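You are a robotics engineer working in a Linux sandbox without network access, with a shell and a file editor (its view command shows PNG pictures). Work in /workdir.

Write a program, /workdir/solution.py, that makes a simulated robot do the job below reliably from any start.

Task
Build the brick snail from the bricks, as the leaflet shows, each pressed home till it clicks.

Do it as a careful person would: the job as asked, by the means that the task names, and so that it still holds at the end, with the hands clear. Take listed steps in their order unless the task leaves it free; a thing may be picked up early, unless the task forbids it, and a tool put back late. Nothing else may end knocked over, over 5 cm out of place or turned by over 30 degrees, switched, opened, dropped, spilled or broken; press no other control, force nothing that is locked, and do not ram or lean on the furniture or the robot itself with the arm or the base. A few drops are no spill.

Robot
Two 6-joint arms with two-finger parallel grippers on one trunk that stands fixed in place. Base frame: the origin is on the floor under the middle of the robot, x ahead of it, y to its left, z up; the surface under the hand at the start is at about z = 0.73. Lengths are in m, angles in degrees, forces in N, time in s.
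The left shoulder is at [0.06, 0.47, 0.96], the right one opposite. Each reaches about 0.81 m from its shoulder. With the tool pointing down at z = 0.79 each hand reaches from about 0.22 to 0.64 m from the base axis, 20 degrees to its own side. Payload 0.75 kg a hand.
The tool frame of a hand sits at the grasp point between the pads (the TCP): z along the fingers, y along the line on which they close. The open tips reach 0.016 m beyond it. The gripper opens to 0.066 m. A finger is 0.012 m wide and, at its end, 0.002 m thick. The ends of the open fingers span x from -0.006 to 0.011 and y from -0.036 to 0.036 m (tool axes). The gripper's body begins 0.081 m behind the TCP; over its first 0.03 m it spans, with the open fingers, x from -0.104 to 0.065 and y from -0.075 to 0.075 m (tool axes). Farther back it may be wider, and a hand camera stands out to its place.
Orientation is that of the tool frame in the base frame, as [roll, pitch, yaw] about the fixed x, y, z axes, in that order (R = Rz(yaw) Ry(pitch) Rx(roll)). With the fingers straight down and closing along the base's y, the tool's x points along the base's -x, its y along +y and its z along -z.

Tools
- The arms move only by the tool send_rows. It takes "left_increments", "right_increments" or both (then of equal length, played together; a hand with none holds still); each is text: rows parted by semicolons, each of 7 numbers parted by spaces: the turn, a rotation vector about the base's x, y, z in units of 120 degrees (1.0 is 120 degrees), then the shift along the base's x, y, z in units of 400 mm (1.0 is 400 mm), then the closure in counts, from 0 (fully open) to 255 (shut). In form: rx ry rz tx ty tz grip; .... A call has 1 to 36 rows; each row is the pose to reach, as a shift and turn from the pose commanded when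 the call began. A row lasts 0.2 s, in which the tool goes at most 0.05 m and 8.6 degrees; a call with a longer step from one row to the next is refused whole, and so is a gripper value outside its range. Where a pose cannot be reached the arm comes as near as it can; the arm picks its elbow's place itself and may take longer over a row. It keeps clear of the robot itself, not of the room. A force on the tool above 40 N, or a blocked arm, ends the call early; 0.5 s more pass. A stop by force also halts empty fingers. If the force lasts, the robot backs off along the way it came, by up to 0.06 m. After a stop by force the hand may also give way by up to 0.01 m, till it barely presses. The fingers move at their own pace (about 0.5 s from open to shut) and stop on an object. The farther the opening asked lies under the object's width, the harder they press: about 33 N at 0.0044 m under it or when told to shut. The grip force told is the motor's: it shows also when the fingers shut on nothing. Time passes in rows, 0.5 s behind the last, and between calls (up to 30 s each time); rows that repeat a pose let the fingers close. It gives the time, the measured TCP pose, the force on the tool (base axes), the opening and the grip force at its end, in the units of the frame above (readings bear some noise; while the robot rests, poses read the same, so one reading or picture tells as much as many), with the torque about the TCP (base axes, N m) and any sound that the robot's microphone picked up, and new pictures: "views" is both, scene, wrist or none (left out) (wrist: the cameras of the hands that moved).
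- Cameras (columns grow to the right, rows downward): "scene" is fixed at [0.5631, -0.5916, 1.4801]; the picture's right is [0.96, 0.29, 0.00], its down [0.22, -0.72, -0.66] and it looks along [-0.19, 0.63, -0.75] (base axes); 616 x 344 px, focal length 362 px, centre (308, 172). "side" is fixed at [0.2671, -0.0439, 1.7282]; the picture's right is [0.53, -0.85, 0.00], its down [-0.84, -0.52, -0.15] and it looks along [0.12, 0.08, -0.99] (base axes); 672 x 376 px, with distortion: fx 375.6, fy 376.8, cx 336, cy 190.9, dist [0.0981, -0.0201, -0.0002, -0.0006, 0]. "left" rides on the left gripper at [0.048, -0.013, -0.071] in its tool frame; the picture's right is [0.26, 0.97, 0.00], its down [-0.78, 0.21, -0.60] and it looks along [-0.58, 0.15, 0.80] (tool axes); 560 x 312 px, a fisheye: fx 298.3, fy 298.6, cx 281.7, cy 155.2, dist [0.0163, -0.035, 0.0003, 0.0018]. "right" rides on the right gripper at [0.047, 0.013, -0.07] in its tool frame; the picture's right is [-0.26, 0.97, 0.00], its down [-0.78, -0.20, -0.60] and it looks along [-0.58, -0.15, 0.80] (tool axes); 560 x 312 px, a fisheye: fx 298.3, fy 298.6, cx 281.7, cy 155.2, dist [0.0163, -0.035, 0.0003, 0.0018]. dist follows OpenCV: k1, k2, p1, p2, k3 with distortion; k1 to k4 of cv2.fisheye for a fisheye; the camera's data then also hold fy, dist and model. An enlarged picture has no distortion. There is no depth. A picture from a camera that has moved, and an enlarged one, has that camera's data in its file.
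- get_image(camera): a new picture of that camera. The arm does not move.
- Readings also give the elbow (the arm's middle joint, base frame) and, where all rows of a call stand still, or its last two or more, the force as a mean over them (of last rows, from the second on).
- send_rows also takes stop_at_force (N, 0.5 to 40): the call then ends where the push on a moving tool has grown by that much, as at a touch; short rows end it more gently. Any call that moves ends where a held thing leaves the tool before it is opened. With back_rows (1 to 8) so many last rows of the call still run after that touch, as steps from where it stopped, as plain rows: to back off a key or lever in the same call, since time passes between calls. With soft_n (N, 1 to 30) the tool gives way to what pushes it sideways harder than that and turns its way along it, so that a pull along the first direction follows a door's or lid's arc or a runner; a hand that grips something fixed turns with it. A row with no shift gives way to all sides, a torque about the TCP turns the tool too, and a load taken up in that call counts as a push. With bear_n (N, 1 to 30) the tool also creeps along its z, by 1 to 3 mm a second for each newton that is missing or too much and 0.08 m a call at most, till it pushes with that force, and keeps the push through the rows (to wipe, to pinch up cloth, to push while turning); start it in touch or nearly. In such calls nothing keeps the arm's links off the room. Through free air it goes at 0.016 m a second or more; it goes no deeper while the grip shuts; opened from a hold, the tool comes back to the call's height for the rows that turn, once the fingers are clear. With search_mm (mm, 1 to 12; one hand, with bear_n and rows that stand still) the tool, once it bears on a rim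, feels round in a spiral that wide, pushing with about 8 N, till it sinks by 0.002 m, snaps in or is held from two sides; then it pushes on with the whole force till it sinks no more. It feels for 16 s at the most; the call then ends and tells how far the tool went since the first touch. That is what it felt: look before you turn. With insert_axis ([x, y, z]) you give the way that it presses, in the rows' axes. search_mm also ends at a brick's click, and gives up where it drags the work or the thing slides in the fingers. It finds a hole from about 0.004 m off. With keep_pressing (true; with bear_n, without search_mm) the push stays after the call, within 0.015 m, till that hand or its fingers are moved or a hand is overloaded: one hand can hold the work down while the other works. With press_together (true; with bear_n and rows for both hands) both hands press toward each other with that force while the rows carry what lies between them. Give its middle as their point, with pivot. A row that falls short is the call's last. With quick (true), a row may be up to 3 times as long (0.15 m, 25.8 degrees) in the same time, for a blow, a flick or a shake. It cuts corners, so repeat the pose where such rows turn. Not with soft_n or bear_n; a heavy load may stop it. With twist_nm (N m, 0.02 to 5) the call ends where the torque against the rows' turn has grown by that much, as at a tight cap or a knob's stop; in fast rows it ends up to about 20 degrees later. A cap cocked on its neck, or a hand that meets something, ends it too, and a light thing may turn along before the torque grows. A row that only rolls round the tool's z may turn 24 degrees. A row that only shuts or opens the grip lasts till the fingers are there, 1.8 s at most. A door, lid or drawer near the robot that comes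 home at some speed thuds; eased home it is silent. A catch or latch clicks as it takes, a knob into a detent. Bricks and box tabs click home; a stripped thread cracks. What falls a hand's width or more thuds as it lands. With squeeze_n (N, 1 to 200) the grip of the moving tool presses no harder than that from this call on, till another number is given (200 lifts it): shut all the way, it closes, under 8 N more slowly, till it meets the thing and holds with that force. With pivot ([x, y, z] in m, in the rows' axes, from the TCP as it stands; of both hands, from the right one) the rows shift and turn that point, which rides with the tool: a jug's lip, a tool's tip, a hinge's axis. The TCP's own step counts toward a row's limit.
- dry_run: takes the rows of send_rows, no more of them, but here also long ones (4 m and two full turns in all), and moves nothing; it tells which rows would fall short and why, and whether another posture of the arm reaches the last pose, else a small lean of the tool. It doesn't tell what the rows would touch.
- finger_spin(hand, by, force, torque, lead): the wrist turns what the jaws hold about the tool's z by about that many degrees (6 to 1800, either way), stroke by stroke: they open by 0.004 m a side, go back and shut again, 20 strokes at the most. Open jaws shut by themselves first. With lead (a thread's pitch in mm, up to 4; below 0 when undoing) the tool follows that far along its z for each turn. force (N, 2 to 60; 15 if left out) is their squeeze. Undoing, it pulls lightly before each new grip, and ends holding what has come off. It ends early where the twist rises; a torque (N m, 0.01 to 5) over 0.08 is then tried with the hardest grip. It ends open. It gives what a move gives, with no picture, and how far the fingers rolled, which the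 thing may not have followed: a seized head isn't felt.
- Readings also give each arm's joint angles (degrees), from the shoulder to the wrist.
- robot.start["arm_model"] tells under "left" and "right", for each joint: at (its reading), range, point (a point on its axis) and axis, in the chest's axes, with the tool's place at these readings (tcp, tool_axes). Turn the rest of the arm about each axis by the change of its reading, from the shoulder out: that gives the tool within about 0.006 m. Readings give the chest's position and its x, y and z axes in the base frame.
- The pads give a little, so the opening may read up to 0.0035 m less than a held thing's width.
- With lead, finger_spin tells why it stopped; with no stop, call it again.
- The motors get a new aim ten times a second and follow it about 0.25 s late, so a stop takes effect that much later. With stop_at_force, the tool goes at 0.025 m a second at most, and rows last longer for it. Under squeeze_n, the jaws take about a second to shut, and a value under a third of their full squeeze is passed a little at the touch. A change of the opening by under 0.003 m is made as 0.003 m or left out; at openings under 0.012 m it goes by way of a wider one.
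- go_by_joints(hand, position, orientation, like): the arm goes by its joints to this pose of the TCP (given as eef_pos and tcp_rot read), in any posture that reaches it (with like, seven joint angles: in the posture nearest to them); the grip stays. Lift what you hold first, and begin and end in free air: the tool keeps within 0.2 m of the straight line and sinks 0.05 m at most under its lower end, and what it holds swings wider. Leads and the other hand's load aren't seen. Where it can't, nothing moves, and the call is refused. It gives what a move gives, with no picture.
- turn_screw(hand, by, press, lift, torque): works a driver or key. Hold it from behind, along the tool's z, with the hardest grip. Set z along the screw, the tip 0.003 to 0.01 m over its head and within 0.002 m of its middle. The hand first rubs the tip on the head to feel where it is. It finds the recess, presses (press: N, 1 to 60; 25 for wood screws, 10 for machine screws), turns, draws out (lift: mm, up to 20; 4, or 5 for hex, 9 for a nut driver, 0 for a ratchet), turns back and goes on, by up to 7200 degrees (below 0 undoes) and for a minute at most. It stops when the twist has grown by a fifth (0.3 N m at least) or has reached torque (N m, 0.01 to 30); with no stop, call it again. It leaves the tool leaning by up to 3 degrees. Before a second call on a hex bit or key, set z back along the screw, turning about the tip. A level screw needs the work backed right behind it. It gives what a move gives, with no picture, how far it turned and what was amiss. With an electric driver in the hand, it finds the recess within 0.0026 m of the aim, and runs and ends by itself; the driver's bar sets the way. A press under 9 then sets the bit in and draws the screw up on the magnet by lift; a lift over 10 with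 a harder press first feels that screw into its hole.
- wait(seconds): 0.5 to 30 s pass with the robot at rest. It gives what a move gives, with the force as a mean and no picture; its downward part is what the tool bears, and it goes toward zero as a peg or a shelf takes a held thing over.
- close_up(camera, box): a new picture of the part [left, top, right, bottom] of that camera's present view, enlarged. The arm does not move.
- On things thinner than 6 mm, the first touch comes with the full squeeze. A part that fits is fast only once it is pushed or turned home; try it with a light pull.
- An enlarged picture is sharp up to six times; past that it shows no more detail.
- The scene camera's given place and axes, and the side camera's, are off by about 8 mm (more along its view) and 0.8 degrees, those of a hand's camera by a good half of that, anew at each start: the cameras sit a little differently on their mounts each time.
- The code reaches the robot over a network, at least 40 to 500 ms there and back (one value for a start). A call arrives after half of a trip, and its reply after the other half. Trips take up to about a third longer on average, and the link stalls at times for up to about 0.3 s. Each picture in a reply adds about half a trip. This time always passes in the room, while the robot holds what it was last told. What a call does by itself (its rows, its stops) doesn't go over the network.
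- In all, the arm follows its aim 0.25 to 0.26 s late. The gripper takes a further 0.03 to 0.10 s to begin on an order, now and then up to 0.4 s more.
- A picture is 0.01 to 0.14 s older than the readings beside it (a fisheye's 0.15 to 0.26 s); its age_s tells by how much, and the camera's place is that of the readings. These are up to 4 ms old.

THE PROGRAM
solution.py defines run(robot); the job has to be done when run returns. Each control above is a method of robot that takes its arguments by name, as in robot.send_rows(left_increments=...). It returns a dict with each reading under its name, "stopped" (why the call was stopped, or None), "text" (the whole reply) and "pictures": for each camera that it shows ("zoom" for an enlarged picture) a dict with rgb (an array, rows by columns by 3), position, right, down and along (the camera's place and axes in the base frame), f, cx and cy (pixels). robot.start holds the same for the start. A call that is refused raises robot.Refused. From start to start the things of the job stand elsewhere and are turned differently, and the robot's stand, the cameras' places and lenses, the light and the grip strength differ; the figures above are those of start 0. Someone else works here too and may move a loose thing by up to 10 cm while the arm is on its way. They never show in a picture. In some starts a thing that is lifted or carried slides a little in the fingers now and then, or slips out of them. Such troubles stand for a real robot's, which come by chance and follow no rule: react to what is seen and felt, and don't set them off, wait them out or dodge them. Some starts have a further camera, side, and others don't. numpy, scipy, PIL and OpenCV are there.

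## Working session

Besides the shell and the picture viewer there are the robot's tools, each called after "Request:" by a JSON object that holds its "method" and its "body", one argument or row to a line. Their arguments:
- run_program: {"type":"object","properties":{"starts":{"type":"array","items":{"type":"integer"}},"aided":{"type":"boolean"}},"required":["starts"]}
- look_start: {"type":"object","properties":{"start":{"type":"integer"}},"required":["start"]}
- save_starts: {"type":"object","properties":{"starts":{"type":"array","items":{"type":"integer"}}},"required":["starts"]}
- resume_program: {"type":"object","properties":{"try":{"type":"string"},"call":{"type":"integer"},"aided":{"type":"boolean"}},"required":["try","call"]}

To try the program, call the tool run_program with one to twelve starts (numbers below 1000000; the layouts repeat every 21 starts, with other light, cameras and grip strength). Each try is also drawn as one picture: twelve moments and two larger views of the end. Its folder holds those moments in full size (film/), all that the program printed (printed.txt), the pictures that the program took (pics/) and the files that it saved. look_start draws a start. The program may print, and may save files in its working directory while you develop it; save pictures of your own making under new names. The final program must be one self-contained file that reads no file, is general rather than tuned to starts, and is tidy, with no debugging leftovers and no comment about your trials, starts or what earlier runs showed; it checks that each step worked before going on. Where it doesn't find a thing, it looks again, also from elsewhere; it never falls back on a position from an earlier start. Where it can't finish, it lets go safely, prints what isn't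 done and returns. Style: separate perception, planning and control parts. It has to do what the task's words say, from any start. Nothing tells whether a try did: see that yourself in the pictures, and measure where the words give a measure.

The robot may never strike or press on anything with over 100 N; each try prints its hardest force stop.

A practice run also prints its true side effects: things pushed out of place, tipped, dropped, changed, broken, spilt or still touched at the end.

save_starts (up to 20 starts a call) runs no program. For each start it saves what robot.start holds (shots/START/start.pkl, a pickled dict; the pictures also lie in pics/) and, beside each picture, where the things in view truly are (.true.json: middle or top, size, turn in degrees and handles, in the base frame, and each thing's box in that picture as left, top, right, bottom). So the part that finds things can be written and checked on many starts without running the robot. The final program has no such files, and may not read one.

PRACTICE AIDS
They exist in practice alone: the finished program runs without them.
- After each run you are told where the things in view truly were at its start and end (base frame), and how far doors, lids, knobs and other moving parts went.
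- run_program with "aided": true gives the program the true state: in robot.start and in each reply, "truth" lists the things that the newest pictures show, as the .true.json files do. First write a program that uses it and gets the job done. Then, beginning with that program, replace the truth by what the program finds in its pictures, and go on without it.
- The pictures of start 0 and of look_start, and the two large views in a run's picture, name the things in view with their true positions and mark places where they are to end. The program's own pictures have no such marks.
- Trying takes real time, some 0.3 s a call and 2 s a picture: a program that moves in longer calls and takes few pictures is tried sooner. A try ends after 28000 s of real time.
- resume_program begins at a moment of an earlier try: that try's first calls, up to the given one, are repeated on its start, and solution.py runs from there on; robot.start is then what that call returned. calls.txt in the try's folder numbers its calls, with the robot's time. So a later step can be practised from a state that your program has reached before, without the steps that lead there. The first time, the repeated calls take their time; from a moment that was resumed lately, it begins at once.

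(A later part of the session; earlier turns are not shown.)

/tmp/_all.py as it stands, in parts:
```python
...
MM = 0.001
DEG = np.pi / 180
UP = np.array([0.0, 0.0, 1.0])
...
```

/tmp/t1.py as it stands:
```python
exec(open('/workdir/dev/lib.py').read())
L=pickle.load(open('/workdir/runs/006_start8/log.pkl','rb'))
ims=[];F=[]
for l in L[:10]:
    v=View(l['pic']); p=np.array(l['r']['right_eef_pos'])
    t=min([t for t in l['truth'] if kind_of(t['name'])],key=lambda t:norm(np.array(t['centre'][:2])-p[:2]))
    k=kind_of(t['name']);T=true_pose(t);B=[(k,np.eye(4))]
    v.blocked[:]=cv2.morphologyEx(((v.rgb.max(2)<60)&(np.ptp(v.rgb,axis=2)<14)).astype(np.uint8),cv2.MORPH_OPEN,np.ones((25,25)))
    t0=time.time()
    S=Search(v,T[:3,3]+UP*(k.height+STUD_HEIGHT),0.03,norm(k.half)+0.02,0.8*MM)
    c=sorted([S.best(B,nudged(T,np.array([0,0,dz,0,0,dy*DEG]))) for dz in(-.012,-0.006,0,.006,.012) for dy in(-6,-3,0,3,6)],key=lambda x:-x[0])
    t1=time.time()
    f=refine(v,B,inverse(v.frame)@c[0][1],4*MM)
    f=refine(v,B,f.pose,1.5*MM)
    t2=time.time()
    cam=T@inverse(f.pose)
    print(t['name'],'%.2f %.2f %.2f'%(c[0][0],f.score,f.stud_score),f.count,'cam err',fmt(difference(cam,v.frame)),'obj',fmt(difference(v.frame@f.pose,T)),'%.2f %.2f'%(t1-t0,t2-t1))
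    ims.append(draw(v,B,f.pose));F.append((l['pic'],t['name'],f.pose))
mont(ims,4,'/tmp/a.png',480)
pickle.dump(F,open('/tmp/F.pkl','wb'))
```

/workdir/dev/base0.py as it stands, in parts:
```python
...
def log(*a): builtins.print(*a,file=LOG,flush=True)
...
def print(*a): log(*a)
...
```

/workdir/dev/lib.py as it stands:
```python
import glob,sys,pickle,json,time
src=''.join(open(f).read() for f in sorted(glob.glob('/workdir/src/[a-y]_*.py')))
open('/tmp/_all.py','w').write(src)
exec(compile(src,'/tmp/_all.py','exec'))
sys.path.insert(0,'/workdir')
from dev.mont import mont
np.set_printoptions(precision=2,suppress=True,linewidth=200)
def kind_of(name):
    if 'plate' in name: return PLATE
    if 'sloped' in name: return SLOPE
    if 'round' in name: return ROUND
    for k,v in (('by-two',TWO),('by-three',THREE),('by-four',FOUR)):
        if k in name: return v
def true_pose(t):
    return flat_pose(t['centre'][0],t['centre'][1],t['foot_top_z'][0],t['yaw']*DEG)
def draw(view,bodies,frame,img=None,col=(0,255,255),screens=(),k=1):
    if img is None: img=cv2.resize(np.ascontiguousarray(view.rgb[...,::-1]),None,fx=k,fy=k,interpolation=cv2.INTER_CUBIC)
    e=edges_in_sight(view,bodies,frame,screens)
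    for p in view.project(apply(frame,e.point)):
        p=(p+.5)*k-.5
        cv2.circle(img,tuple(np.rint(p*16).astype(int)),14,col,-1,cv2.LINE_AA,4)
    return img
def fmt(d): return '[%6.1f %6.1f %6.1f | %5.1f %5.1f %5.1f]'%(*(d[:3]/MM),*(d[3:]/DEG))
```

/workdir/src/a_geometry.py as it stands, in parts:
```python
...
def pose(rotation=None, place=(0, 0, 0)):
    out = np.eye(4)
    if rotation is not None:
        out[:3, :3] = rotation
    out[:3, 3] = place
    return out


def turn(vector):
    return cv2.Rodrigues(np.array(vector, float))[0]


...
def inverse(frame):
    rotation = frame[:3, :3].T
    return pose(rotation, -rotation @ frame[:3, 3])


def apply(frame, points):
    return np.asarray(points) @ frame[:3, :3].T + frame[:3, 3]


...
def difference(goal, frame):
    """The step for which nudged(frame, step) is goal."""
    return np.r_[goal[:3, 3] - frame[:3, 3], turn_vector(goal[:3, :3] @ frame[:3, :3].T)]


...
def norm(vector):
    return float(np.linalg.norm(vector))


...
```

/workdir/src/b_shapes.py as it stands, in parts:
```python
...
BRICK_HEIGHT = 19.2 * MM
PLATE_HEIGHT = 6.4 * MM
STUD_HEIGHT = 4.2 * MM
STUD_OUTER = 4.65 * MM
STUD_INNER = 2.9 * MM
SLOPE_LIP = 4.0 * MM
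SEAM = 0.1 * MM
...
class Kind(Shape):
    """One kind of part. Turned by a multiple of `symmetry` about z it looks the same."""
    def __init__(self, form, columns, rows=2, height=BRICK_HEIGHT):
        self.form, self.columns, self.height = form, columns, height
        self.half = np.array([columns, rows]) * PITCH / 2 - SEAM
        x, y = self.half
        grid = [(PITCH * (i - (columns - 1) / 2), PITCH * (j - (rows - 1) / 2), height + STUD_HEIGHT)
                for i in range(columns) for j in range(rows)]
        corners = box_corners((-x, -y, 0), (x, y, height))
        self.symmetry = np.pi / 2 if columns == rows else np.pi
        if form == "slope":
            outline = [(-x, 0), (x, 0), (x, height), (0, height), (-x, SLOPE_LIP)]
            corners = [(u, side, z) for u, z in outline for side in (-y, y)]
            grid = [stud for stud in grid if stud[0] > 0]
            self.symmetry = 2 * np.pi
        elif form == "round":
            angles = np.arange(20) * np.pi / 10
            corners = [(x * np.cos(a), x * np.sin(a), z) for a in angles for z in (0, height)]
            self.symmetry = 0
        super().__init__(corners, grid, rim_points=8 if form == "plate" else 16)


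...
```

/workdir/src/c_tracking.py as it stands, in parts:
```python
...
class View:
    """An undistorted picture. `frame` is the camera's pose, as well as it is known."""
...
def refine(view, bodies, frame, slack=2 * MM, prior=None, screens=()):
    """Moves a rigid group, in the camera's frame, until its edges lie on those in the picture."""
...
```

View /tmp/a.png

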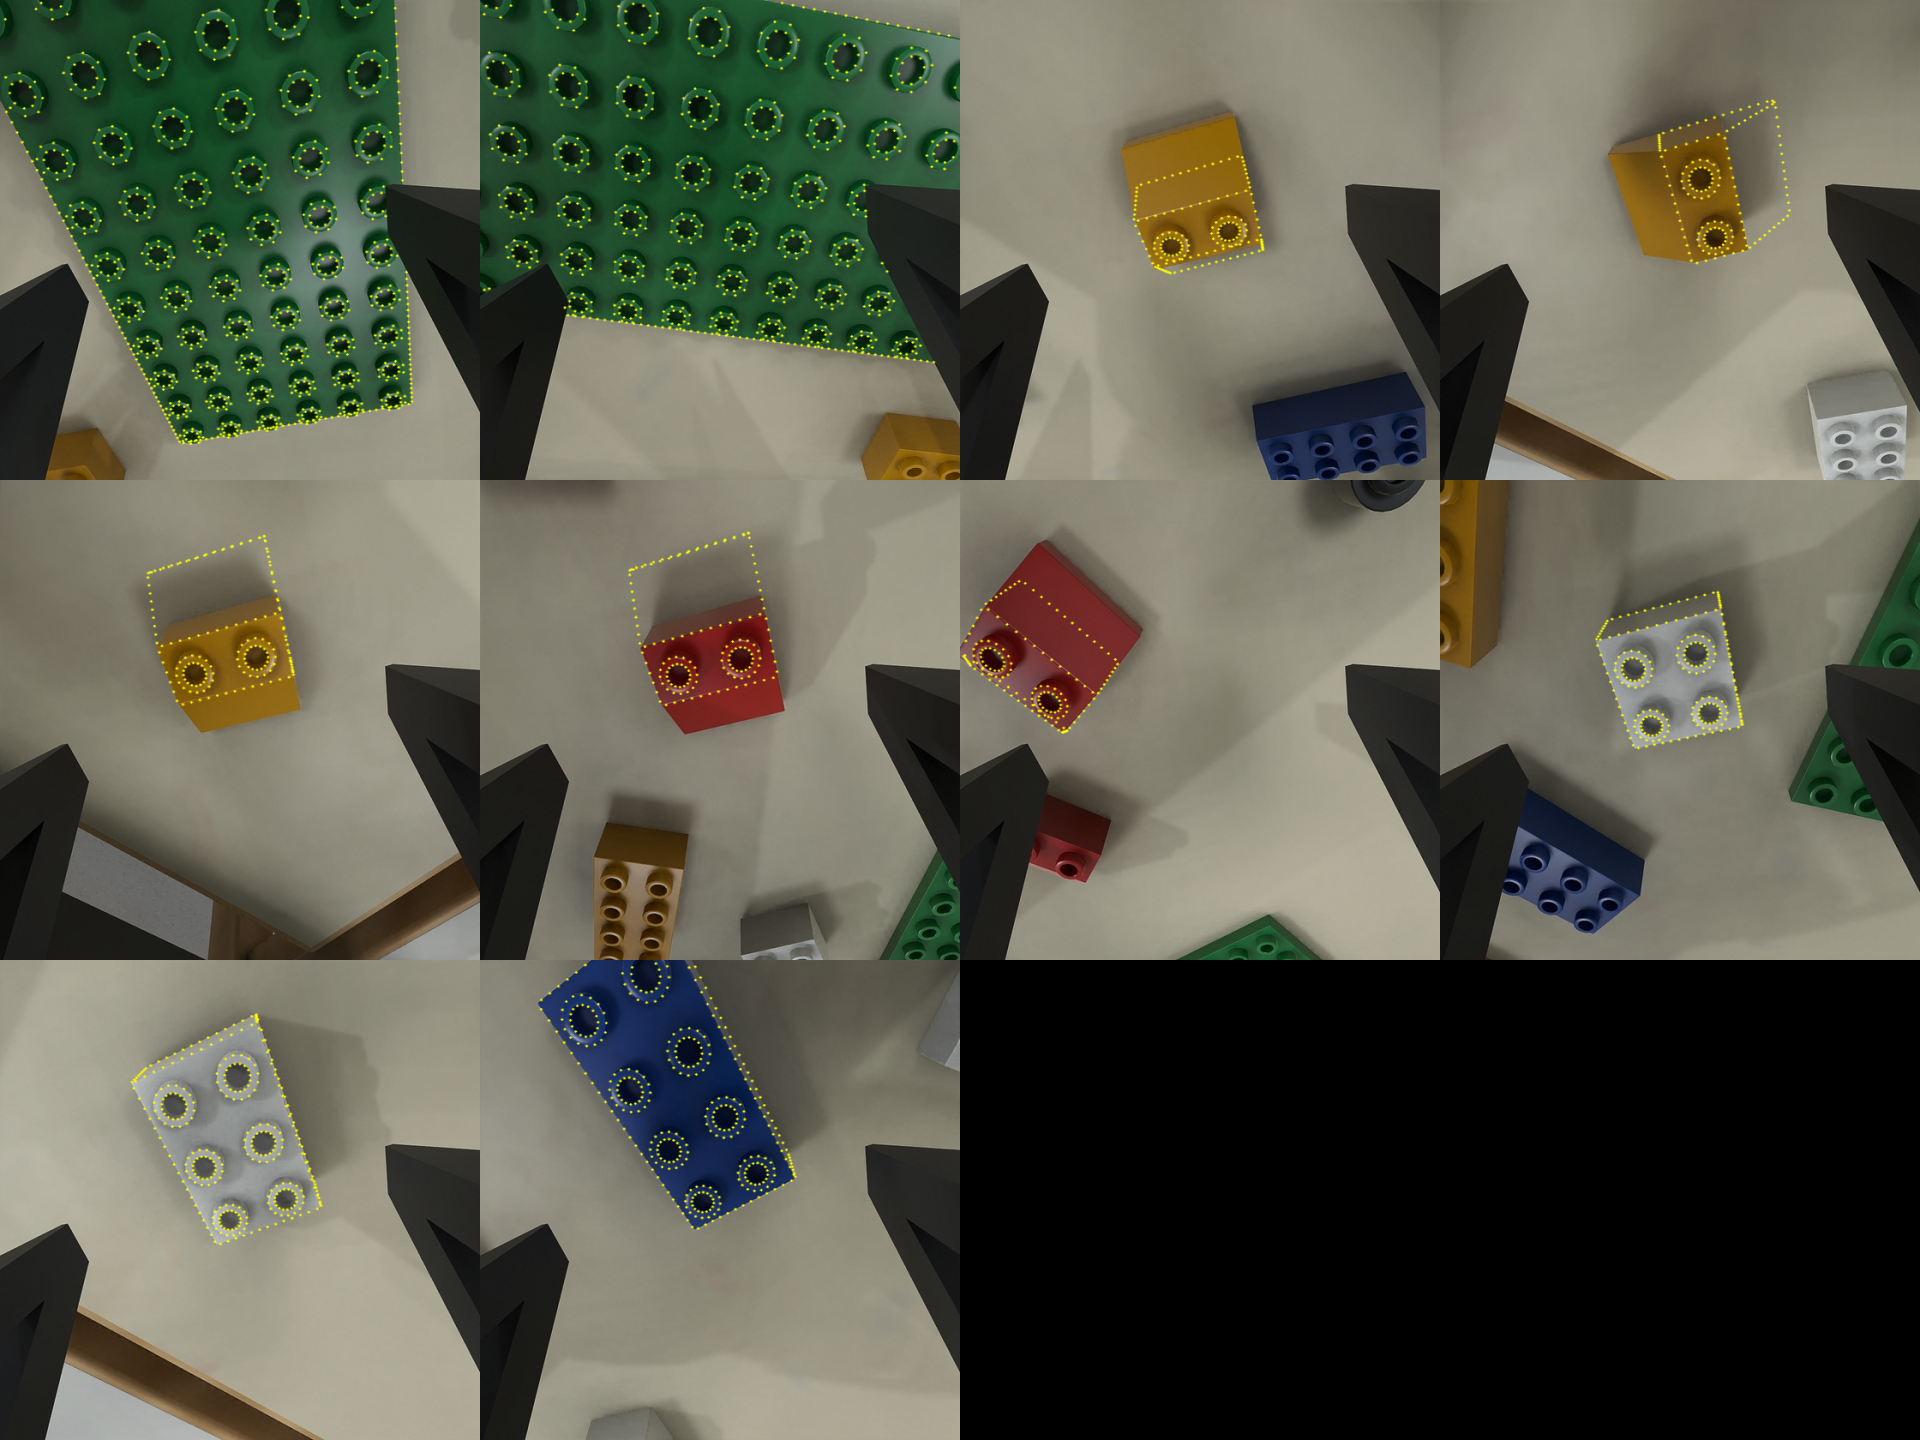

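```bash
cd /workdir; python3 - <<'EOF'
import re
p='src/b_shapes.py';s=open(p).read()
s=s.replace("outline = [(-x, 0), (x, 0), (x, height), (0, height), (-x, SLOPE_LIP)]","outline = [(x, 0), (-x, 0), (-x, height), (0, height), (x, SLOPE_LIP)]").replace("if stud[0] > 0]","if stud[0] < 0]")
open(p,'w').write(s)
EOF
python3 /tmp/t1.py; cat > /tmp/t2.py <<'EOF'
exec(open('/workdir/dev/lib.py').read())
F=pickle.load(open('/tmp/F.pkl','rb'))
V=[]
for pic,n,T in F:
    v=View(pic);v.blocked[:]=cv2.morphologyEx(((v.rgb.max(2)<60)&(np.ptp(v.rgb,axis=2)<14)).astype(np.uint8),cv2.MORPH_OPEN,np.ones((25,25)));V.append(v)
def total():
    o=[]
    for v,(pic,n,T) in zip(V,F):
        k=kind_of(n);k=Kind(k.form,k.columns,6 if k.form=='plate' else 2,PLATE_HEIGHT if k.form=='plate' else BRICK_HEIGHT)
        o.append(refine(v,[(k,np.eye(4))],T,1.2*MM).score)
    return np.array(o)
for rep in range(2):
  for name,vals in dict(STUD_HEIGHT=np.arange(3.2,4.9,.1),STUD_OUTER=np.arange(4.3,5.0,.05),STUD_INNER=np.arange(2.6,3.3,.05),SEAM=np.arange(0,.5,.05),SLOPE_LIP=np.arange(2,8,.4),BRICK_HEIGHT=np.arange(18,20.5,.2)).items():
    r=[]
    for x in vals:
        globals()[name]=x*MM; r.append(total())
    r=np.array(r);b=vals[r.mean(1).argmax()];globals()[name]=b*MM
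    print(name,round(b,2),vals[r.argmax(0)],r.mean(1).max().round(3))
print(total())
EOF
python3 /tmp/t2.py
```

```text
green base plate 0.53 0.75 0.90 983 cam err [  -0.8    3.4   -4.8 |  -0.1   0.3   0.5] obj [   1.9   -3.4    4.9 |   0.1  -0.3  -0.5] 0.23 0.04
green base plate 0.49 0.83 0.91 762 cam err [   5.0    2.5   -4.3 |  -0.4   0.6   0.6] obj [  -3.6   -2.2    4.8 |   0.4  -0.6  -0.6] 0.21 0.03
yellow two-by-two sloped brick 0.57 0.72 0.84 150 cam err [   2.4    3.7   -3.3 |   0.5   0.5  -0.3] obj [  -1.4   -4.7    3.4 |  -0.5  -0.5   0.3] 0.06 0.01
yellow two-by-two sloped brick 0.54 0.74 0.83 156 cam err [   6.1   -3.6   -3.9 |   1.2  -0.0  -0.2] obj [  -6.0    1.0    4.6 |  -1.2   0.0   0.2] 0.06 0.01
yellow two-by-two sloped brick 0.53 0.69 0.84 162 cam err [  -1.7   -9.7   -3.0 |   2.2  -0.9  -0.1] obj [  -0.4    4.6    4.6 |  -2.2   0.9   0.1] 0.05 0.01
red two-by-two sloped brick 0.52 0.70 0.82 162 cam err [   6.6   -8.9   -2.8 |   2.3   1.4  -0.2] obj [  -3.2    3.7    4.5 |  -2.3  -1.4   0.2] 0.05 0.01
red two-by-two sloped brick 0.51 0.60 0.67 147 cam err [   6.6   -1.6   -4.5 |  -0.6   0.8  -0.1] obj [  -4.8    2.8    4.0 |   0.6  -0.8   0.1] 0.05 0.01
white two-by-two brick 0.48 0.76 0.80 230 cam err [   5.3   -4.1   -4.4 |  -0.1   1.2   0.5] obj [  -2.9    4.3    4.4 |   0.1  -1.2  -0.5] 0.06 0.02
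white two-by-three brick 0.45 0.71 0.85 312 cam err [   7.5   -2.2   -4.4 |   0.1   1.1  -0.1] obj [  -4.9    2.1    4.9 |  -0.1  -1.1   0.1] 0.08 0.02
blue two-by-four brick 0.54 0.75 0.82 343 cam err [   6.4   -0.8   -5.0 |  -0.2   0.8  -0.3] obj [  -4.3    1.3    5.1 |   0.2  -0.8   0.3] 0.08 0.02
STUD_HEIGHT 4.4 [4.5 4.4 4.1 4.3 4.8 4.8 4.8 4.4 4.4 4.7] 0.729
STUD_OUTER 4.6 [4.55 4.55 4.65 4.7  4.6  4.5  4.35 4.6  4.65 4.6 ] 0.734
STUD_INNER 2.95 [2.95 2.95 3.   3.   2.95 2.95 2.95 2.95 2.95 3.  ] 0.743
SEAM 0.2 [0.2  0.2  0.1  0.25 0.1  0.   0.1  0.25 0.2  0.25] 0.745
SLOPE_LIP 7.6 [2.  2.  6.4 7.6 7.6 7.6 6.4 2.  2.  2. ] 0.786
BRICK_HEIGHT 19.4 [18.  18.  19.4 19.4 19.4 19.4 20.4 19.6 18.4 19. ] 0.787
STUD_HEIGHT 4.5 [4.4 4.2 4.8 4.5 4.8 4.7 4.7 4.3 4.2 4.4] 0.787
STUD_OUTER 4.6 [4.55 4.55 4.6  4.65 4.6  4.5  4.3  4.6  4.65 4.6 ] 0.787
STUD_INNER 2.95 [2.95 2.95 2.95 3.   2.95 3.   3.05 2.95 2.9  3.  ] 0.787
SEAM 0.25 [0.15 0.15 0.25 0.25 0.25 0.25 0.35 0.2  0.15 0.25] 0.788
SLOPE_LIP 7.6 [2.  2.  7.6 7.6 7.6 7.6 6.8 2.  2.  2. ] 0.788
BRICK_HEIGHT 19.4 [18.  18.  19.4 19.4 19.4 19.4 20.2 19.4 20.4 19.2] 0.788
[0.78 0.85 0.81 0.82 0.79 0.82 0.69 0.79 0.72 0.81]
```

```bash
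cd /workdir; sed -i 's/^STUD_HEIGHT = .*/STUD_HEIGHT = 4.4 * MM/; s/^STUD_OUTER = .*/STUD_OUTER = 4.6 * MM/; s/^STUD_INNER = .*/STUD_INNER = 2.95 * MM/; s/^SEAM = .*/SEAM = 0.2 * MM/; s/^SLOPE_LIP = .*/SLOPE_LIP = 7.7 * MM/' src/b_shapes.py
sed -i 's/SLOPE_LIP=np.arange(2,8,.4)/SLOPE_LIP=np.arange(6.6,10,.2)/; s/for rep in range(2)/for rep in range(1)/' /tmp/t2.py; python3 /tmp/t1.py >/dev/null; python3 /tmp/t2.py
cat > src/f_kinematics.py <<'EOF'


# ======================================================================================
# Planning: the arm's kinematics.
# ======================================================================================

class Chain:
    """One arm: waist, shoulder, elbow and a wrist of three axes that meet in a point."""

    def __init__(self, model, chest):
        used = [k for k, axis in enumerate(model["axis"]) if norm(axis) > 0.5]
        self.used = used
        self.limits = np.array(model["range"])[used] * DEG
        points = apply(chest, np.array(model["point"])[used])
        self.shoulder = points[1]
        self.hand = np.sign(model["axis"][0][2])
        self.upper = norm(points[2] - points[1])
        self.fore = norm(points[4] - points[2])
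        self.tool = norm(apply(chest, model["tcp"]) - points[4])
        upper = points[2] - points[1]
        self.crook = np.arctan2(norm(upper[:2]), upper[2]) - model["at"][1] * DEG

    def links(self, q):
        """The elbow's place, the wrist's place and the tool's pose."""
        plane = turn(UP * self.hand * q[0])
        elbow = self.shoulder + self.upper * plane @ (np.sin(q[1] + self.crook), 0, np.cos(q[1] + self.crook))
        fore = plane @ turn((0, q[1] + q[2], 0))
        wrist = elbow + self.fore * fore[:, 2]
        axes = fore @ turn(UP * self.hand * q[3]) @ turn((0, q[4], 0)) @ turn(UP * self.hand * q[5])
        return elbow, wrist, pose(axes, wrist + self.tool * axes[:, 2])

    def forward(self, q):
        return self.links(q)[2]

    def stretch(self, frame):
        """How far the wrist is from the shoulder when the tool is at `frame`."""
        return norm(frame[:3, 3] - self.tool * frame[:3, 2] - self.shoulder)

    def solve(self, frame):
        """The joint angles for a tool pose, elbow up. Out of reach, the arm is stretched toward it."""
        reach = frame[:3, 3] - self.tool * frame[:3, 2] - self.shoulder
        span = norm(reach)
        bearing = np.arctan2(reach[1], reach[0])
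        inner, bend = np.arccos(np.clip([
            (self.upper ** 2 + span ** 2 - self.fore ** 2) / (2 * self.upper * span),
            (span ** 2 - self.upper ** 2 - self.fore ** 2) / (2 * self.upper * self.fore)], -1, 1))
        lean = np.arctan2(norm(reach[:2]), reach[2]) - inner
        rest = (turn(UP * bearing) @ turn((0, lean + bend, 0))).T @ frame[:3, :3]
        return np.array([self.hand * bearing, lean - self.crook, bend + self.crook,
                         self.hand * np.arctan2(rest[1, 2], rest[0, 2]), np.arccos(np.clip(rest[2, 2], -1, 1)),
                         self.hand * np.arctan2(rest[2, 1], -rest[2, 0])])

    def jacobian(self, q):
        here = self.forward(q)
        return np.array([difference(self.forward(q + 1e-4 * step), here) / 1e-4 for step in np.eye(6)]).T
EOF
cat > /tmp/t3.py <<'EOF'
exec(open('/workdir/dev/lib.py').read())
for s in (0,1,8,16):
    S=pickle.load(open(f'/workdir/shots/{s}/start.pkl','rb'))
    for side in('left','right'):
        c=Chain(S['arm_model'][side],pose(np.array(S['chest axes']).T,S['chest position']))
        T=pose(Rotation.from_euler('xyz',S[side+'_tcp_rot'],degrees=True).as_matrix(),S[side+'_eef_pos'])
        q=np.array(S['arm_model'][side]['at'])[c.used]*DEG
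        print(side,c.upper,c.fore,c.tool,c.crook/DEG,fmt(difference(T,c.forward(q))),(c.solve(T)-q)/DEG)
L=pickle.load(open('/workdir/runs/006_start8/log.pkl','rb'))
for l in L[:8]:
    S=l['r'];T=pose(Rotation.from_euler('xyz',S[side+'_tcp_rot'],degrees=True).as_matrix(),S[side+'_eef_pos'])
    q=np.array(S['right_joint angles'])[c.used]*DEG
    print(fmt(difference(T,c.forward(q))),(c.solve(T)-q)/DEG, fmt(difference(inverse(T)@View(l['pic']).frame,np.eye(4))))
EOF
python3 /tmp/t3.py
```

```text
STUD_HEIGHT 4.5 [4.4 4.2 4.7 4.7 4.8 4.7 4.3 4.3 4.1 4.4] 0.785
STUD_OUTER 4.6 [4.55 4.55 4.6  4.7  4.6  4.5  4.3  4.6  4.65 4.6 ] 0.785
STUD_INNER 2.95 [2.95 2.95 2.95 3.   3.   3.   2.95 2.95 2.9  3.  ] 0.785
SEAM 0.25 [0.15 0.15 0.25 0.4  0.3  0.25 0.25 0.2  0.15 0.25] 0.786
SLOPE_LIP 7.4 [6.6 6.6 7.4 7.4 7.4 7.4 7.  6.6 6.6 6.6] 0.792
BRICK_HEIGHT 19.2 [18.  18.  19.2 19.2 19.2 19.2 20.  19.4 20.4 19.2] 0.792
[0.78 0.85 0.82 0.82 0.81 0.83 0.7  0.79 0.72 0.81]
left 0.30584979973836823 0.29998429958916184 0.19972826540076918 11.228108998133894 [  -0.1    0.0    0.1 |   0.0  -0.1   0.0] [ 0.05 -0.03  0.03 -0.09 -0.03  0.07]
right 0.3058503882619735 0.29999634997779556 0.19972205686903988 11.230572365144624 [  -0.1   -0.1   -0.1 |   0.0  -0.1  -0.1] [ 0.02 -0.06  0.11 -0.05 -0.11  0.1 ]
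left 0.30583574022667787 0.30010321557757424 0.19983155406491737 11.21544596186466 [   0.2    0.0    0.3 |  -0.1  -0.1  -0.0] [-0.   -0.05  0.03 -0.04 -0.06 -0.01]
right 0.3058531346904917 0.30001178310193083 0.19972526129661214 11.218672800562896 [   0.5    0.1    0.1 |   0.0  -0.1  -0.1] [-0.02  0.05 -0.09  0.   -0.03  0.05]
left 0.305871280116326 0.29993302585744036 0.199734573872427 11.232552145708057 [   0.1    0.1   -0.0 |   0.0  -0.1   0.1] [ 0.01 -0.02  0.04 -0.06 -0.03  0.06]
right 0.30586259987124925 0.2999760823799124 0.19971935309328437 11.22901472502062 [  -0.1    0.0   -0.1 |  -0.0  -0.1  -0.1] [ 0.04 -0.03  0.06 -0.05 -0.07  0.14]
left 0.30585011034818993 0.2999576303413534 0.19973254617112376 11.232065189634014 [   0.0   -0.0    0.2 |   0.0  -0.0   0.0] [ 0.01  0.06 -0.14 -0.02  0.1   0.01]
right 0.3058389772412928 0.30004148046561824 0.19971925295273862 11.22183551590566 [   0.2   -0.1   -0.0 |  -0.0  -0.0  -0.1] [ 0.01  0.01 -0.02 -0.06 -0.02  0.08]
[  -0.1    0.2    0.3 |   0.1  -0.1   0.0] [ 0.03 -0.08  0.08  0.01 -0.09 -0.02] [  47.5   13.1  -71.0 | -25.6 -33.4 100.9]
[  -0.1    0.4   -0.0 |   0.0  -0.0  -0.1] [ 0.04  0.01 -0.01  0.02 -0.04  0.15] [  48.3   13.3  -70.9 | -25.8 -33.4 100.9]
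[  -0.1   -0.1   -0.2 |   0.0   0.1  -0.0] [-0.04  0.06 -0.01  0.08  0.01 -0.1 ] [  48.2   13.5  -70.8 | -25.6 -33.6 100.9]
[  -0.2   -0.2   -0.2 |  -0.1  -0.0   0.0] [ 0.04  0.02  0.05 -0.18 -0.07  0.2 ] [  48.4   13.0  -71.2 | -25.7 -33.4 101.0]
[   0.1    0.1    0.1 |  -0.0   0.0  -0.1] [ 0.04  0.01 -0.04 -0.03  0.06  0.12] [  47.9   12.1  -71.0 | -25.6 -33.3 100.9]
[   0.5    0.1    0.5 |  -0.0  -0.1   0.0] [-0.   -0.03 -0.06 -0.15  0.05  0.08] [  48.6   12.5  -71.1 | -25.6 -33.3 101.0]
[  -0.2   -0.1   -0.4 |  -0.1  -0.0  -0.1] [ 0.03  0.05 -0.01 -0.07  0.03  0.14] [  48.8   13.0  -71.2 | -25.7 -33.4 100.9]
[   0.1   -0.2   -0.1 |  -0.0   0.0  -0.0] [-0.04  0.01  0.01  0.   -0.   -0.04] [  48.8   12.9  -71.1 | -25.8 -33.3 101.0]
```

```bash
cd /workdir; sed -i 's/^SLOPE_LIP = .*/SLOPE_LIP = 7.4 * MM/' src/b_shapes.py
cat > dev/mk.sh <<'EOF'
#!/bin/bash
# usage: mk.sh experiment.py  -> solution.py = sources + experiment
cd /workdir; cat src/[a-y]_*.py "$@" > solution.py; python3 -m py_compile solution.py && echo built
EOF
chmod +x dev/mk.sh
cat > dev/e_fric.py <<'EOF'
import pickle
def read(r,side): return pose(Rotation.from_euler('xyz',r[side+'_tcp_rot'],degrees=True).as_matrix(),r[side+'_eef_pos'])
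def run(robot):
    S=robot.start;rng=np.random.default_rng(1)
    C={s:Chain(S['arm_model'][s],pose(np.array(S['chest axes']).T,S['chest position'])) for s in('left','right')}
    aim={s:read(S,s) for s in C};L=[]
    def go(Q,hold=0,n=None):
        q0={s:C[s].solve(aim[s]) for s in C}
        n=n or int(max(1,max(np.abs(Q[s]-q0[s]).max() for s in C)/(3.5*DEG)+1))
        k={}
        for s in C:
            rows=[difference(C[s].forward(q0[s]+(Q[s]-q0[s])*min(1,(i+1)/n)),aim[s]) for i in range(n+hold)]
            k[s+'_increments']=';'.join(' '.join('%.6f'%v for v in np.r_[d[3:]/(120*DEG),d[:3]/.4])+' 0' for d in rows)
            aim[s]=C[s].forward(Q[s])
        r=robot.send_rows(**k,views='none')
        L.append(dict(t=r['time'],stop=r['stopped'],**{s:(Q[s].copy(),C[s].solve(read(r,s)),np.array(r[s+'_joint angles'])[C[s].used]*DEG,r[s+'_ft_force'],r[s+'_moment']) for s in C}))
    for reach in (0.3,0.45,0.56):
        Q={}
        for s in C:
            az=-C[s].hand*-35*DEG
            p=C[s].shoulder+reach*np.array([np.cos(az),np.sin(az),0]);p[2]=0.87
            Q[s]=C[s].solve(pose(turn(UP*az)@turn((0,np.pi,0)),p))
        go(Q)
        base={s:Q[s].copy() for s in C}
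        for i in range(24):
            a=[2,1,1,0.5][i%4]
            for s in C: Q[s]=base[s]+0.5*(Q[s]-base[s])*(a<2)+rng.normal(size=6)*a*DEG*np.array([.5,.8,1,1.5,1,1])
            go(Q,n=2 if a==2 else 1)
            if i%4==0: go(Q)
    pickle.dump((L,C['left'].__dict__),open('log.pkl','wb'))
EOF
dev/mk.sh dev/e_fric.py
```

```text
built
```

Request:
{"method": "run_program", "body": {
  "starts": [8,3,13],
  "aided": true
}}

```text
start 8: the program ran to its end; ended at 93 s after 93 calls; force stops 0; side effects: none; picture: runs/007_start8/film.png
truly, at the start (base frame, m): green base plate middle [0.424, -0.16, 0.735], turned -93.0 degrees; yellow two-by-two sloped brick middle [0.252, -0.399, 0.742], turned -126.0 degrees; yellow two-by-four brick middle [0.259, -0.186, 0.742], turned 82.0 degrees; yellow two-by-four brick middle [0.533, -0.301, 0.742], turned -61.0 degrees; red two-by-three brick middle [0.405, 0.122, 0.742], turned 34.0 degrees; white two-by-three brick middle [0.37, -0.43, 0.742], turned -36.0 degrees; yellow two-by-two brick middle [0.528, -0.066, 0.742], turned 86.0 degrees; white two-by-two brick middle [0.544, -0.009, 0.742], turned -36.0 degrees; blue two-by-four brick middle [0.293, -0.289, 0.742], turned 147.0 degrees; red two-by-two sloped brick middle [0.289, -0.09, 0.742], turned -73.0 degrees; white two-by-two brick middle [0.323, -0.214, 0.742], turned -65.0 degrees; red two-by-two sloped brick middle [0.246, -0.026, 0.742], turned 92.0 degrees; yellow two-by-three brick middle [0.614, 0.107, 0.742], turned 37.0 degrees; black round brick middle [0.272, 0.055, 0.742], turned -81.0 degrees; black round brick middle [0.541, 0.083, 0.742], turned -65.0 degrees; sticker middle [0.381, 0.275, 0.805], turned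 -90.0 degrees
truly, at the end (base frame, m): green base plate middle [0.424, -0.16, 0.735], turned -93.0 degrees; yellow two-by-two sloped brick middle [0.252, -0.399, 0.742], turned -126.0 degrees; yellow two-by-four brick middle [0.259, -0.186, 0.742], turned 82.0 degrees; yellow two-by-four brick middle [0.533, -0.301, 0.742], turned -61.0 degrees; red two-by-three brick middle [0.405, 0.122, 0.742], turned 34.0 degrees; white two-by-three brick middle [0.37, -0.43, 0.742], turned -36.0 degrees; yellow two-by-two brick middle [0.528, -0.066, 0.742], turned 86.0 degrees; white two-by-two brick middle [0.544, -0.009, 0.742], turned -36.0 degrees; blue two-by-four brick middle [0.293, -0.289, 0.742], turned 147.0 degrees; red two-by-two sloped brick middle [0.289, -0.09, 0.742], turned -73.0 degrees; white two-by-two brick middle [0.323, -0.214, 0.742], turned -65.0 degrees; red two-by-two sloped brick middle [0.246, -0.026, 0.742], turned 92.0 degrees; yellow two-by-three brick middle [0.614, 0.107, 0.742], turned 37.0 degrees; black round brick middle [0.272, 0.055, 0.742], turned -81.0 degrees; black round brick middle [0.541, 0.083, 0.742], turned -65.0 degrees; brick snail leaflet middle [0.679, -0.18, 0.863], turned -90.0 degrees

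start 3: the program ran to its end; ended at 102 s after 93 calls; force stops 0; side effects: none; picture: runs/007_start3/film.png
truly, at the start (base frame, m): green base plate middle [0.522, 0.095, 0.735], turned -103.0 degrees; yellow two-by-two sloped brick middle [0.446, -0.209, 0.742], turned 150.0 degrees; yellow two-by-four brick middle [0.305, 0.237, 0.742], turned -2.0 degrees; yellow two-by-four brick middle [0.288, -0.066, 0.742], turned -57.0 degrees; red two-by-three brick middle [0.312, 0.176, 0.742], turned -71.0 degrees; white two-by-three brick middle [0.261, -0.212, 0.742], turned 31.0 degrees; yellow two-by-two brick middle [0.612, 0.256, 0.742], turned -157.0 degrees; white two-by-two brick middle [0.443, 0.289, 0.742], turned 110.0 degrees; blue two-by-four brick middle [0.364, -0.168, 0.742], turned -161.0 degrees; red two-by-two sloped brick middle [0.507, -0.285, 0.742], turned 68.0 degrees; white two-by-two brick middle [0.404, -0.066, 0.742], turned -26.0 degrees; red two-by-two sloped brick middle [0.309, 0.293, 0.742], turned -166.0 degrees; yellow two-by-three brick middle [0.4, 0.073, 0.742], turned -169.0 degrees; black round brick middle [0.361, 0.01, 0.742], turned -18.0 degrees; black round brick middle [0.26, 0.317, 0.742], turned 56.0 degrees; sticker middle [0.431, 0.475, 0.805], turned -90.0 degrees
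truly, at the end (base frame, m): green base plate middle [0.522, 0.095, 0.735], turned -103.0 degrees; yellow two-by-two sloped brick middle [0.446, -0.209, 0.742], turned 150.0 degrees; yellow two-by-four brick middle [0.305, 0.237, 0.742], turned -2.0 degrees; yellow two-by-four brick middle [0.288, -0.066, 0.742], turned -57.0 degrees; red two-by-three brick middle [0.312, 0.176, 0.742], turned -71.0 degrees; white two-by-three brick middle [0.261, -0.212, 0.742], turned 31.0 degrees; yellow two-by-two brick middle [0.612, 0.256, 0.742], turned -157.0 degrees; white two-by-two brick middle [0.443, 0.289, 0.742], turned 110.0 degrees; blue two-by-four brick middle [0.364, -0.168, 0.742], turned -161.0 degrees; red two-by-two sloped brick middle [0.507, -0.285, 0.742], turned 68.0 degrees; white two-by-two brick middle [0.404, -0.066, 0.742], turned -26.0 degrees; red two-by-two sloped brick middle [0.309, 0.293, 0.742], turned -166.0 degrees; yellow two-by-three brick middle [0.4, 0.073, 0.742], turned -169.0 degrees; black round brick middle [0.361, 0.01, 0.742], turned -18.0 degrees; black round brick middle [0.26, 0.317, 0.742], turned 56.0 degrees; brick snail leaflet middle [0.724, -0.013, 0.863], turned -90.0 degrees

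start 13: the program ran to its end; ended at 97 s after 93 calls; force stops 0; side effects: none; picture: runs/007_start13/film.png
truly, at the start (base frame, m): green base plate middle [0.399, -0.145, 0.735], turned -93.0 degrees; yellow two-by-two sloped brick middle [0.264, -0.388, 0.742], turned -143.0 degrees; yellow two-by-four brick middle [0.274, -0.081, 0.742], turned 0.0 degrees; yellow two-by-four brick middle [0.539, -0.142, 0.742], turned 9.0 degrees; red two-by-three brick middle [0.56, 0.038, 0.742], turned 8.0 degrees; white two-by-three brick middle [0.281, -0.311, 0.742], turned 68.0 degrees; yellow two-by-two brick middle [0.403, 0.11, 0.742], turned 152.0 degrees; white two-by-two brick middle [0.291, 0.021, 0.742], turned -76.0 degrees; blue two-by-four brick middle [0.468, -0.311, 0.742], turned 155.0 degrees; red two-by-two sloped brick middle [0.307, -0.21, 0.742], turned -134.0 degrees; white two-by-two brick middle [0.324, -0.434, 0.742], turned -74.0 degrees; red two-by-two sloped brick middle [0.38, 0.247, 0.742], turned -12.0 degrees; yellow two-by-three brick middle [0.432, 0.005, 0.742], turned 28.0 degrees; black round brick middle [0.55, 0.13, 0.742], turned 123.0 degrees; black round brick middle [0.307, 0.11, 0.742], turned 18.0 degrees; sticker middle [0.431, 0.325, 0.805], turned -90.0 degrees
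truly, at the end (base frame, m): green base plate middle [0.399, -0.145, 0.735], turned -93.0 degrees; yellow two-by-two sloped brick middle [0.264, -0.388, 0.742], turned -143.0 degrees; yellow two-by-four brick middle [0.274, -0.081, 0.742], turned 0.0 degrees; yellow two-by-four brick middle [0.539, -0.142, 0.742], turned 9.0 degrees; red two-by-three brick middle [0.56, 0.038, 0.742], turned 8.0 degrees; white two-by-three brick middle [0.281, -0.311, 0.742], turned 68.0 degrees; yellow two-by-two brick middle [0.403, 0.11, 0.742], turned 152.0 degrees; white two-by-two brick middle [0.291, 0.021, 0.742], turned -76.0 degrees; blue two-by-four brick middle [0.468, -0.311, 0.742], turned 155.0 degrees; red two-by-two sloped brick middle [0.307, -0.21, 0.742], turned -134.0 degrees; white two-by-two brick middle [0.324, -0.434, 0.742], turned -74.0 degrees; red two-by-two sloped brick middle [0.38, 0.247, 0.742], turned -12.0 degrees; yellow two-by-three brick middle [0.432, 0.005, 0.742], turned 28.0 degrees; black round brick middle [0.55, 0.13, 0.742], turned 123.0 degrees; black round brick middle [0.307, 0.11, 0.742], turned 18.0 degrees; sticker feeder middle [0.491, 0.325, 0.767], turned -90.0 degrees
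```

```bash
cd /workdir; ls runs; python3 -c "import matplotlib" 
```

```text
002_start0
003_start7
004_start8
005_start8
006_start8
007_start13
007_start3
007_start8Traceback (most recent call last):
  File "<string>", line 1, in <module>
    import matplotlib
ModuleNotFoundError: No module named 'matplotlib'
```

```bash
cd /workdir; cat > /tmp/t4.py <<'EOF'
exec(open('/workdir/dev/lib.py').read())
img=np.full((3*300,6*300,3),255,np.uint8)
for si,st in enumerate((8,3,13)):
    L,_=pickle.load(open(f'/workdir/runs/007_start{st}/log.pkl','rb'))
    for s in('left','right'):
        Q=np.array([l[s][0] for l in L])/DEG;M=np.array([l[s][1] for l in L])/DEG
        e=(Q-M)[1:];d=np.diff(M,axis=0);seg=np.arange(1,len(L))//31
        out=[]
        for j in range(6):
            o=[]
            for g in range(3):
                k=(seg==g)&(abs(d[:,j])>.25)&(abs(d[:,j])<5)
                p,n=e[k&(d[:,j]>0),j],e[k&(d[:,j]<0),j]
                o.append('%5.2f±%.2f'%((p.mean()+n.mean())/2,(p.mean()-n.mean())/2))
            out.append(' '.join(o))
            for a,b,g in zip(d[:,j],e[:,j],seg):
                if s=='right': cv2.circle(img,(int(j*300+150+np.clip(a,-2.4,2.4)*60),int(si*300+150-b*90)),2,[(255,0,0),(0,160,0),(0,0,255)][g],-1)
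            cv2.line(img,(j*300+150,si*300),(j*300+150,si*300+290),(0,0,0));cv2.line(img,(j*300,si*300+150),(j*300+290,si*300+150),(0,0,0))
        print(st,s,' | '.join(out))
cv2.imwrite('/tmp/a.png',img)
EOF
python3 /tmp/t4.py 2>/dev/null
```

```text
8 left  0.67±0.20  0.51±0.11  0.48±0.02 |  0.82±0.47  0.33±0.71 -0.65±1.03 |  0.05±0.51 -0.42±0.35 -0.22±0.17 | -1.48±0.13 -1.27±0.18 -1.19±0.20 | -1.40±0.27 -0.79±0.17 -0.36±0.26 |  1.59±0.01  1.08±0.18  0.70±0.14
8 right  0.32±0.12  0.32±0.07  0.28±0.02 |  0.21±0.53 -0.33±0.72 -0.97±0.85 | -0.12±0.38 -0.43±0.32 -0.28±0.14 | -0.67±0.21 -0.59±0.19 -0.54±0.21 | -0.33±0.22  0.06±0.17  0.08±0.11 |  0.75±0.10  0.64±0.16  0.44±0.16
3 left  0.59±0.13  0.29±0.07  0.33±0.07 |  0.56±0.48 -0.21±0.71 -1.01±1.03 |  0.03±0.48 -0.29±0.31 -0.01±0.26 | -1.11±0.16 -0.92±0.18 -0.93±0.17 | -0.93±0.12 -0.42±0.24 -0.37±-0.02 |  1.22±0.08  0.64±0.21  0.31±0.18
3 right  0.69±0.08  0.42±0.13  0.29±0.08 |  0.63±0.60  0.13±0.66 -0.27±0.69 | -0.25±0.40 -0.81±0.34 -0.94±0.09 | -1.16±0.17 -0.91±0.20 -0.88±0.21 | -0.61±0.30  0.02±0.17  0.21±0.18 |  1.30±0.03  0.83±0.15  0.38±0.11
13 left  0.58±0.11  0.39±0.07  0.37±0.06 |  0.83±0.61  0.05±0.88 -0.38±1.04 | -0.05±0.46 -0.50±0.30 -0.94±0.18 | -1.19±0.17 -1.06±0.19 -1.00±0.19 | -1.07±0.25 -0.35±0.26  0.02±-0.00 |  1.34±0.05  0.83±0.11  0.51±0.16
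13 right  0.33±0.15  0.24±0.14  0.19±0.13 |  0.83±0.57  0.16±0.76 -0.24±0.87 | -0.33±0.45 -0.71±0.36 -1.13±0.22 | -0.51±0.20 -0.43±0.16 -0.38±0.23 | -0.43±0.20  0.10±0.28  0.54±0.23 |  0.68±0.22  0.43±0.22  0.29±0.14
```

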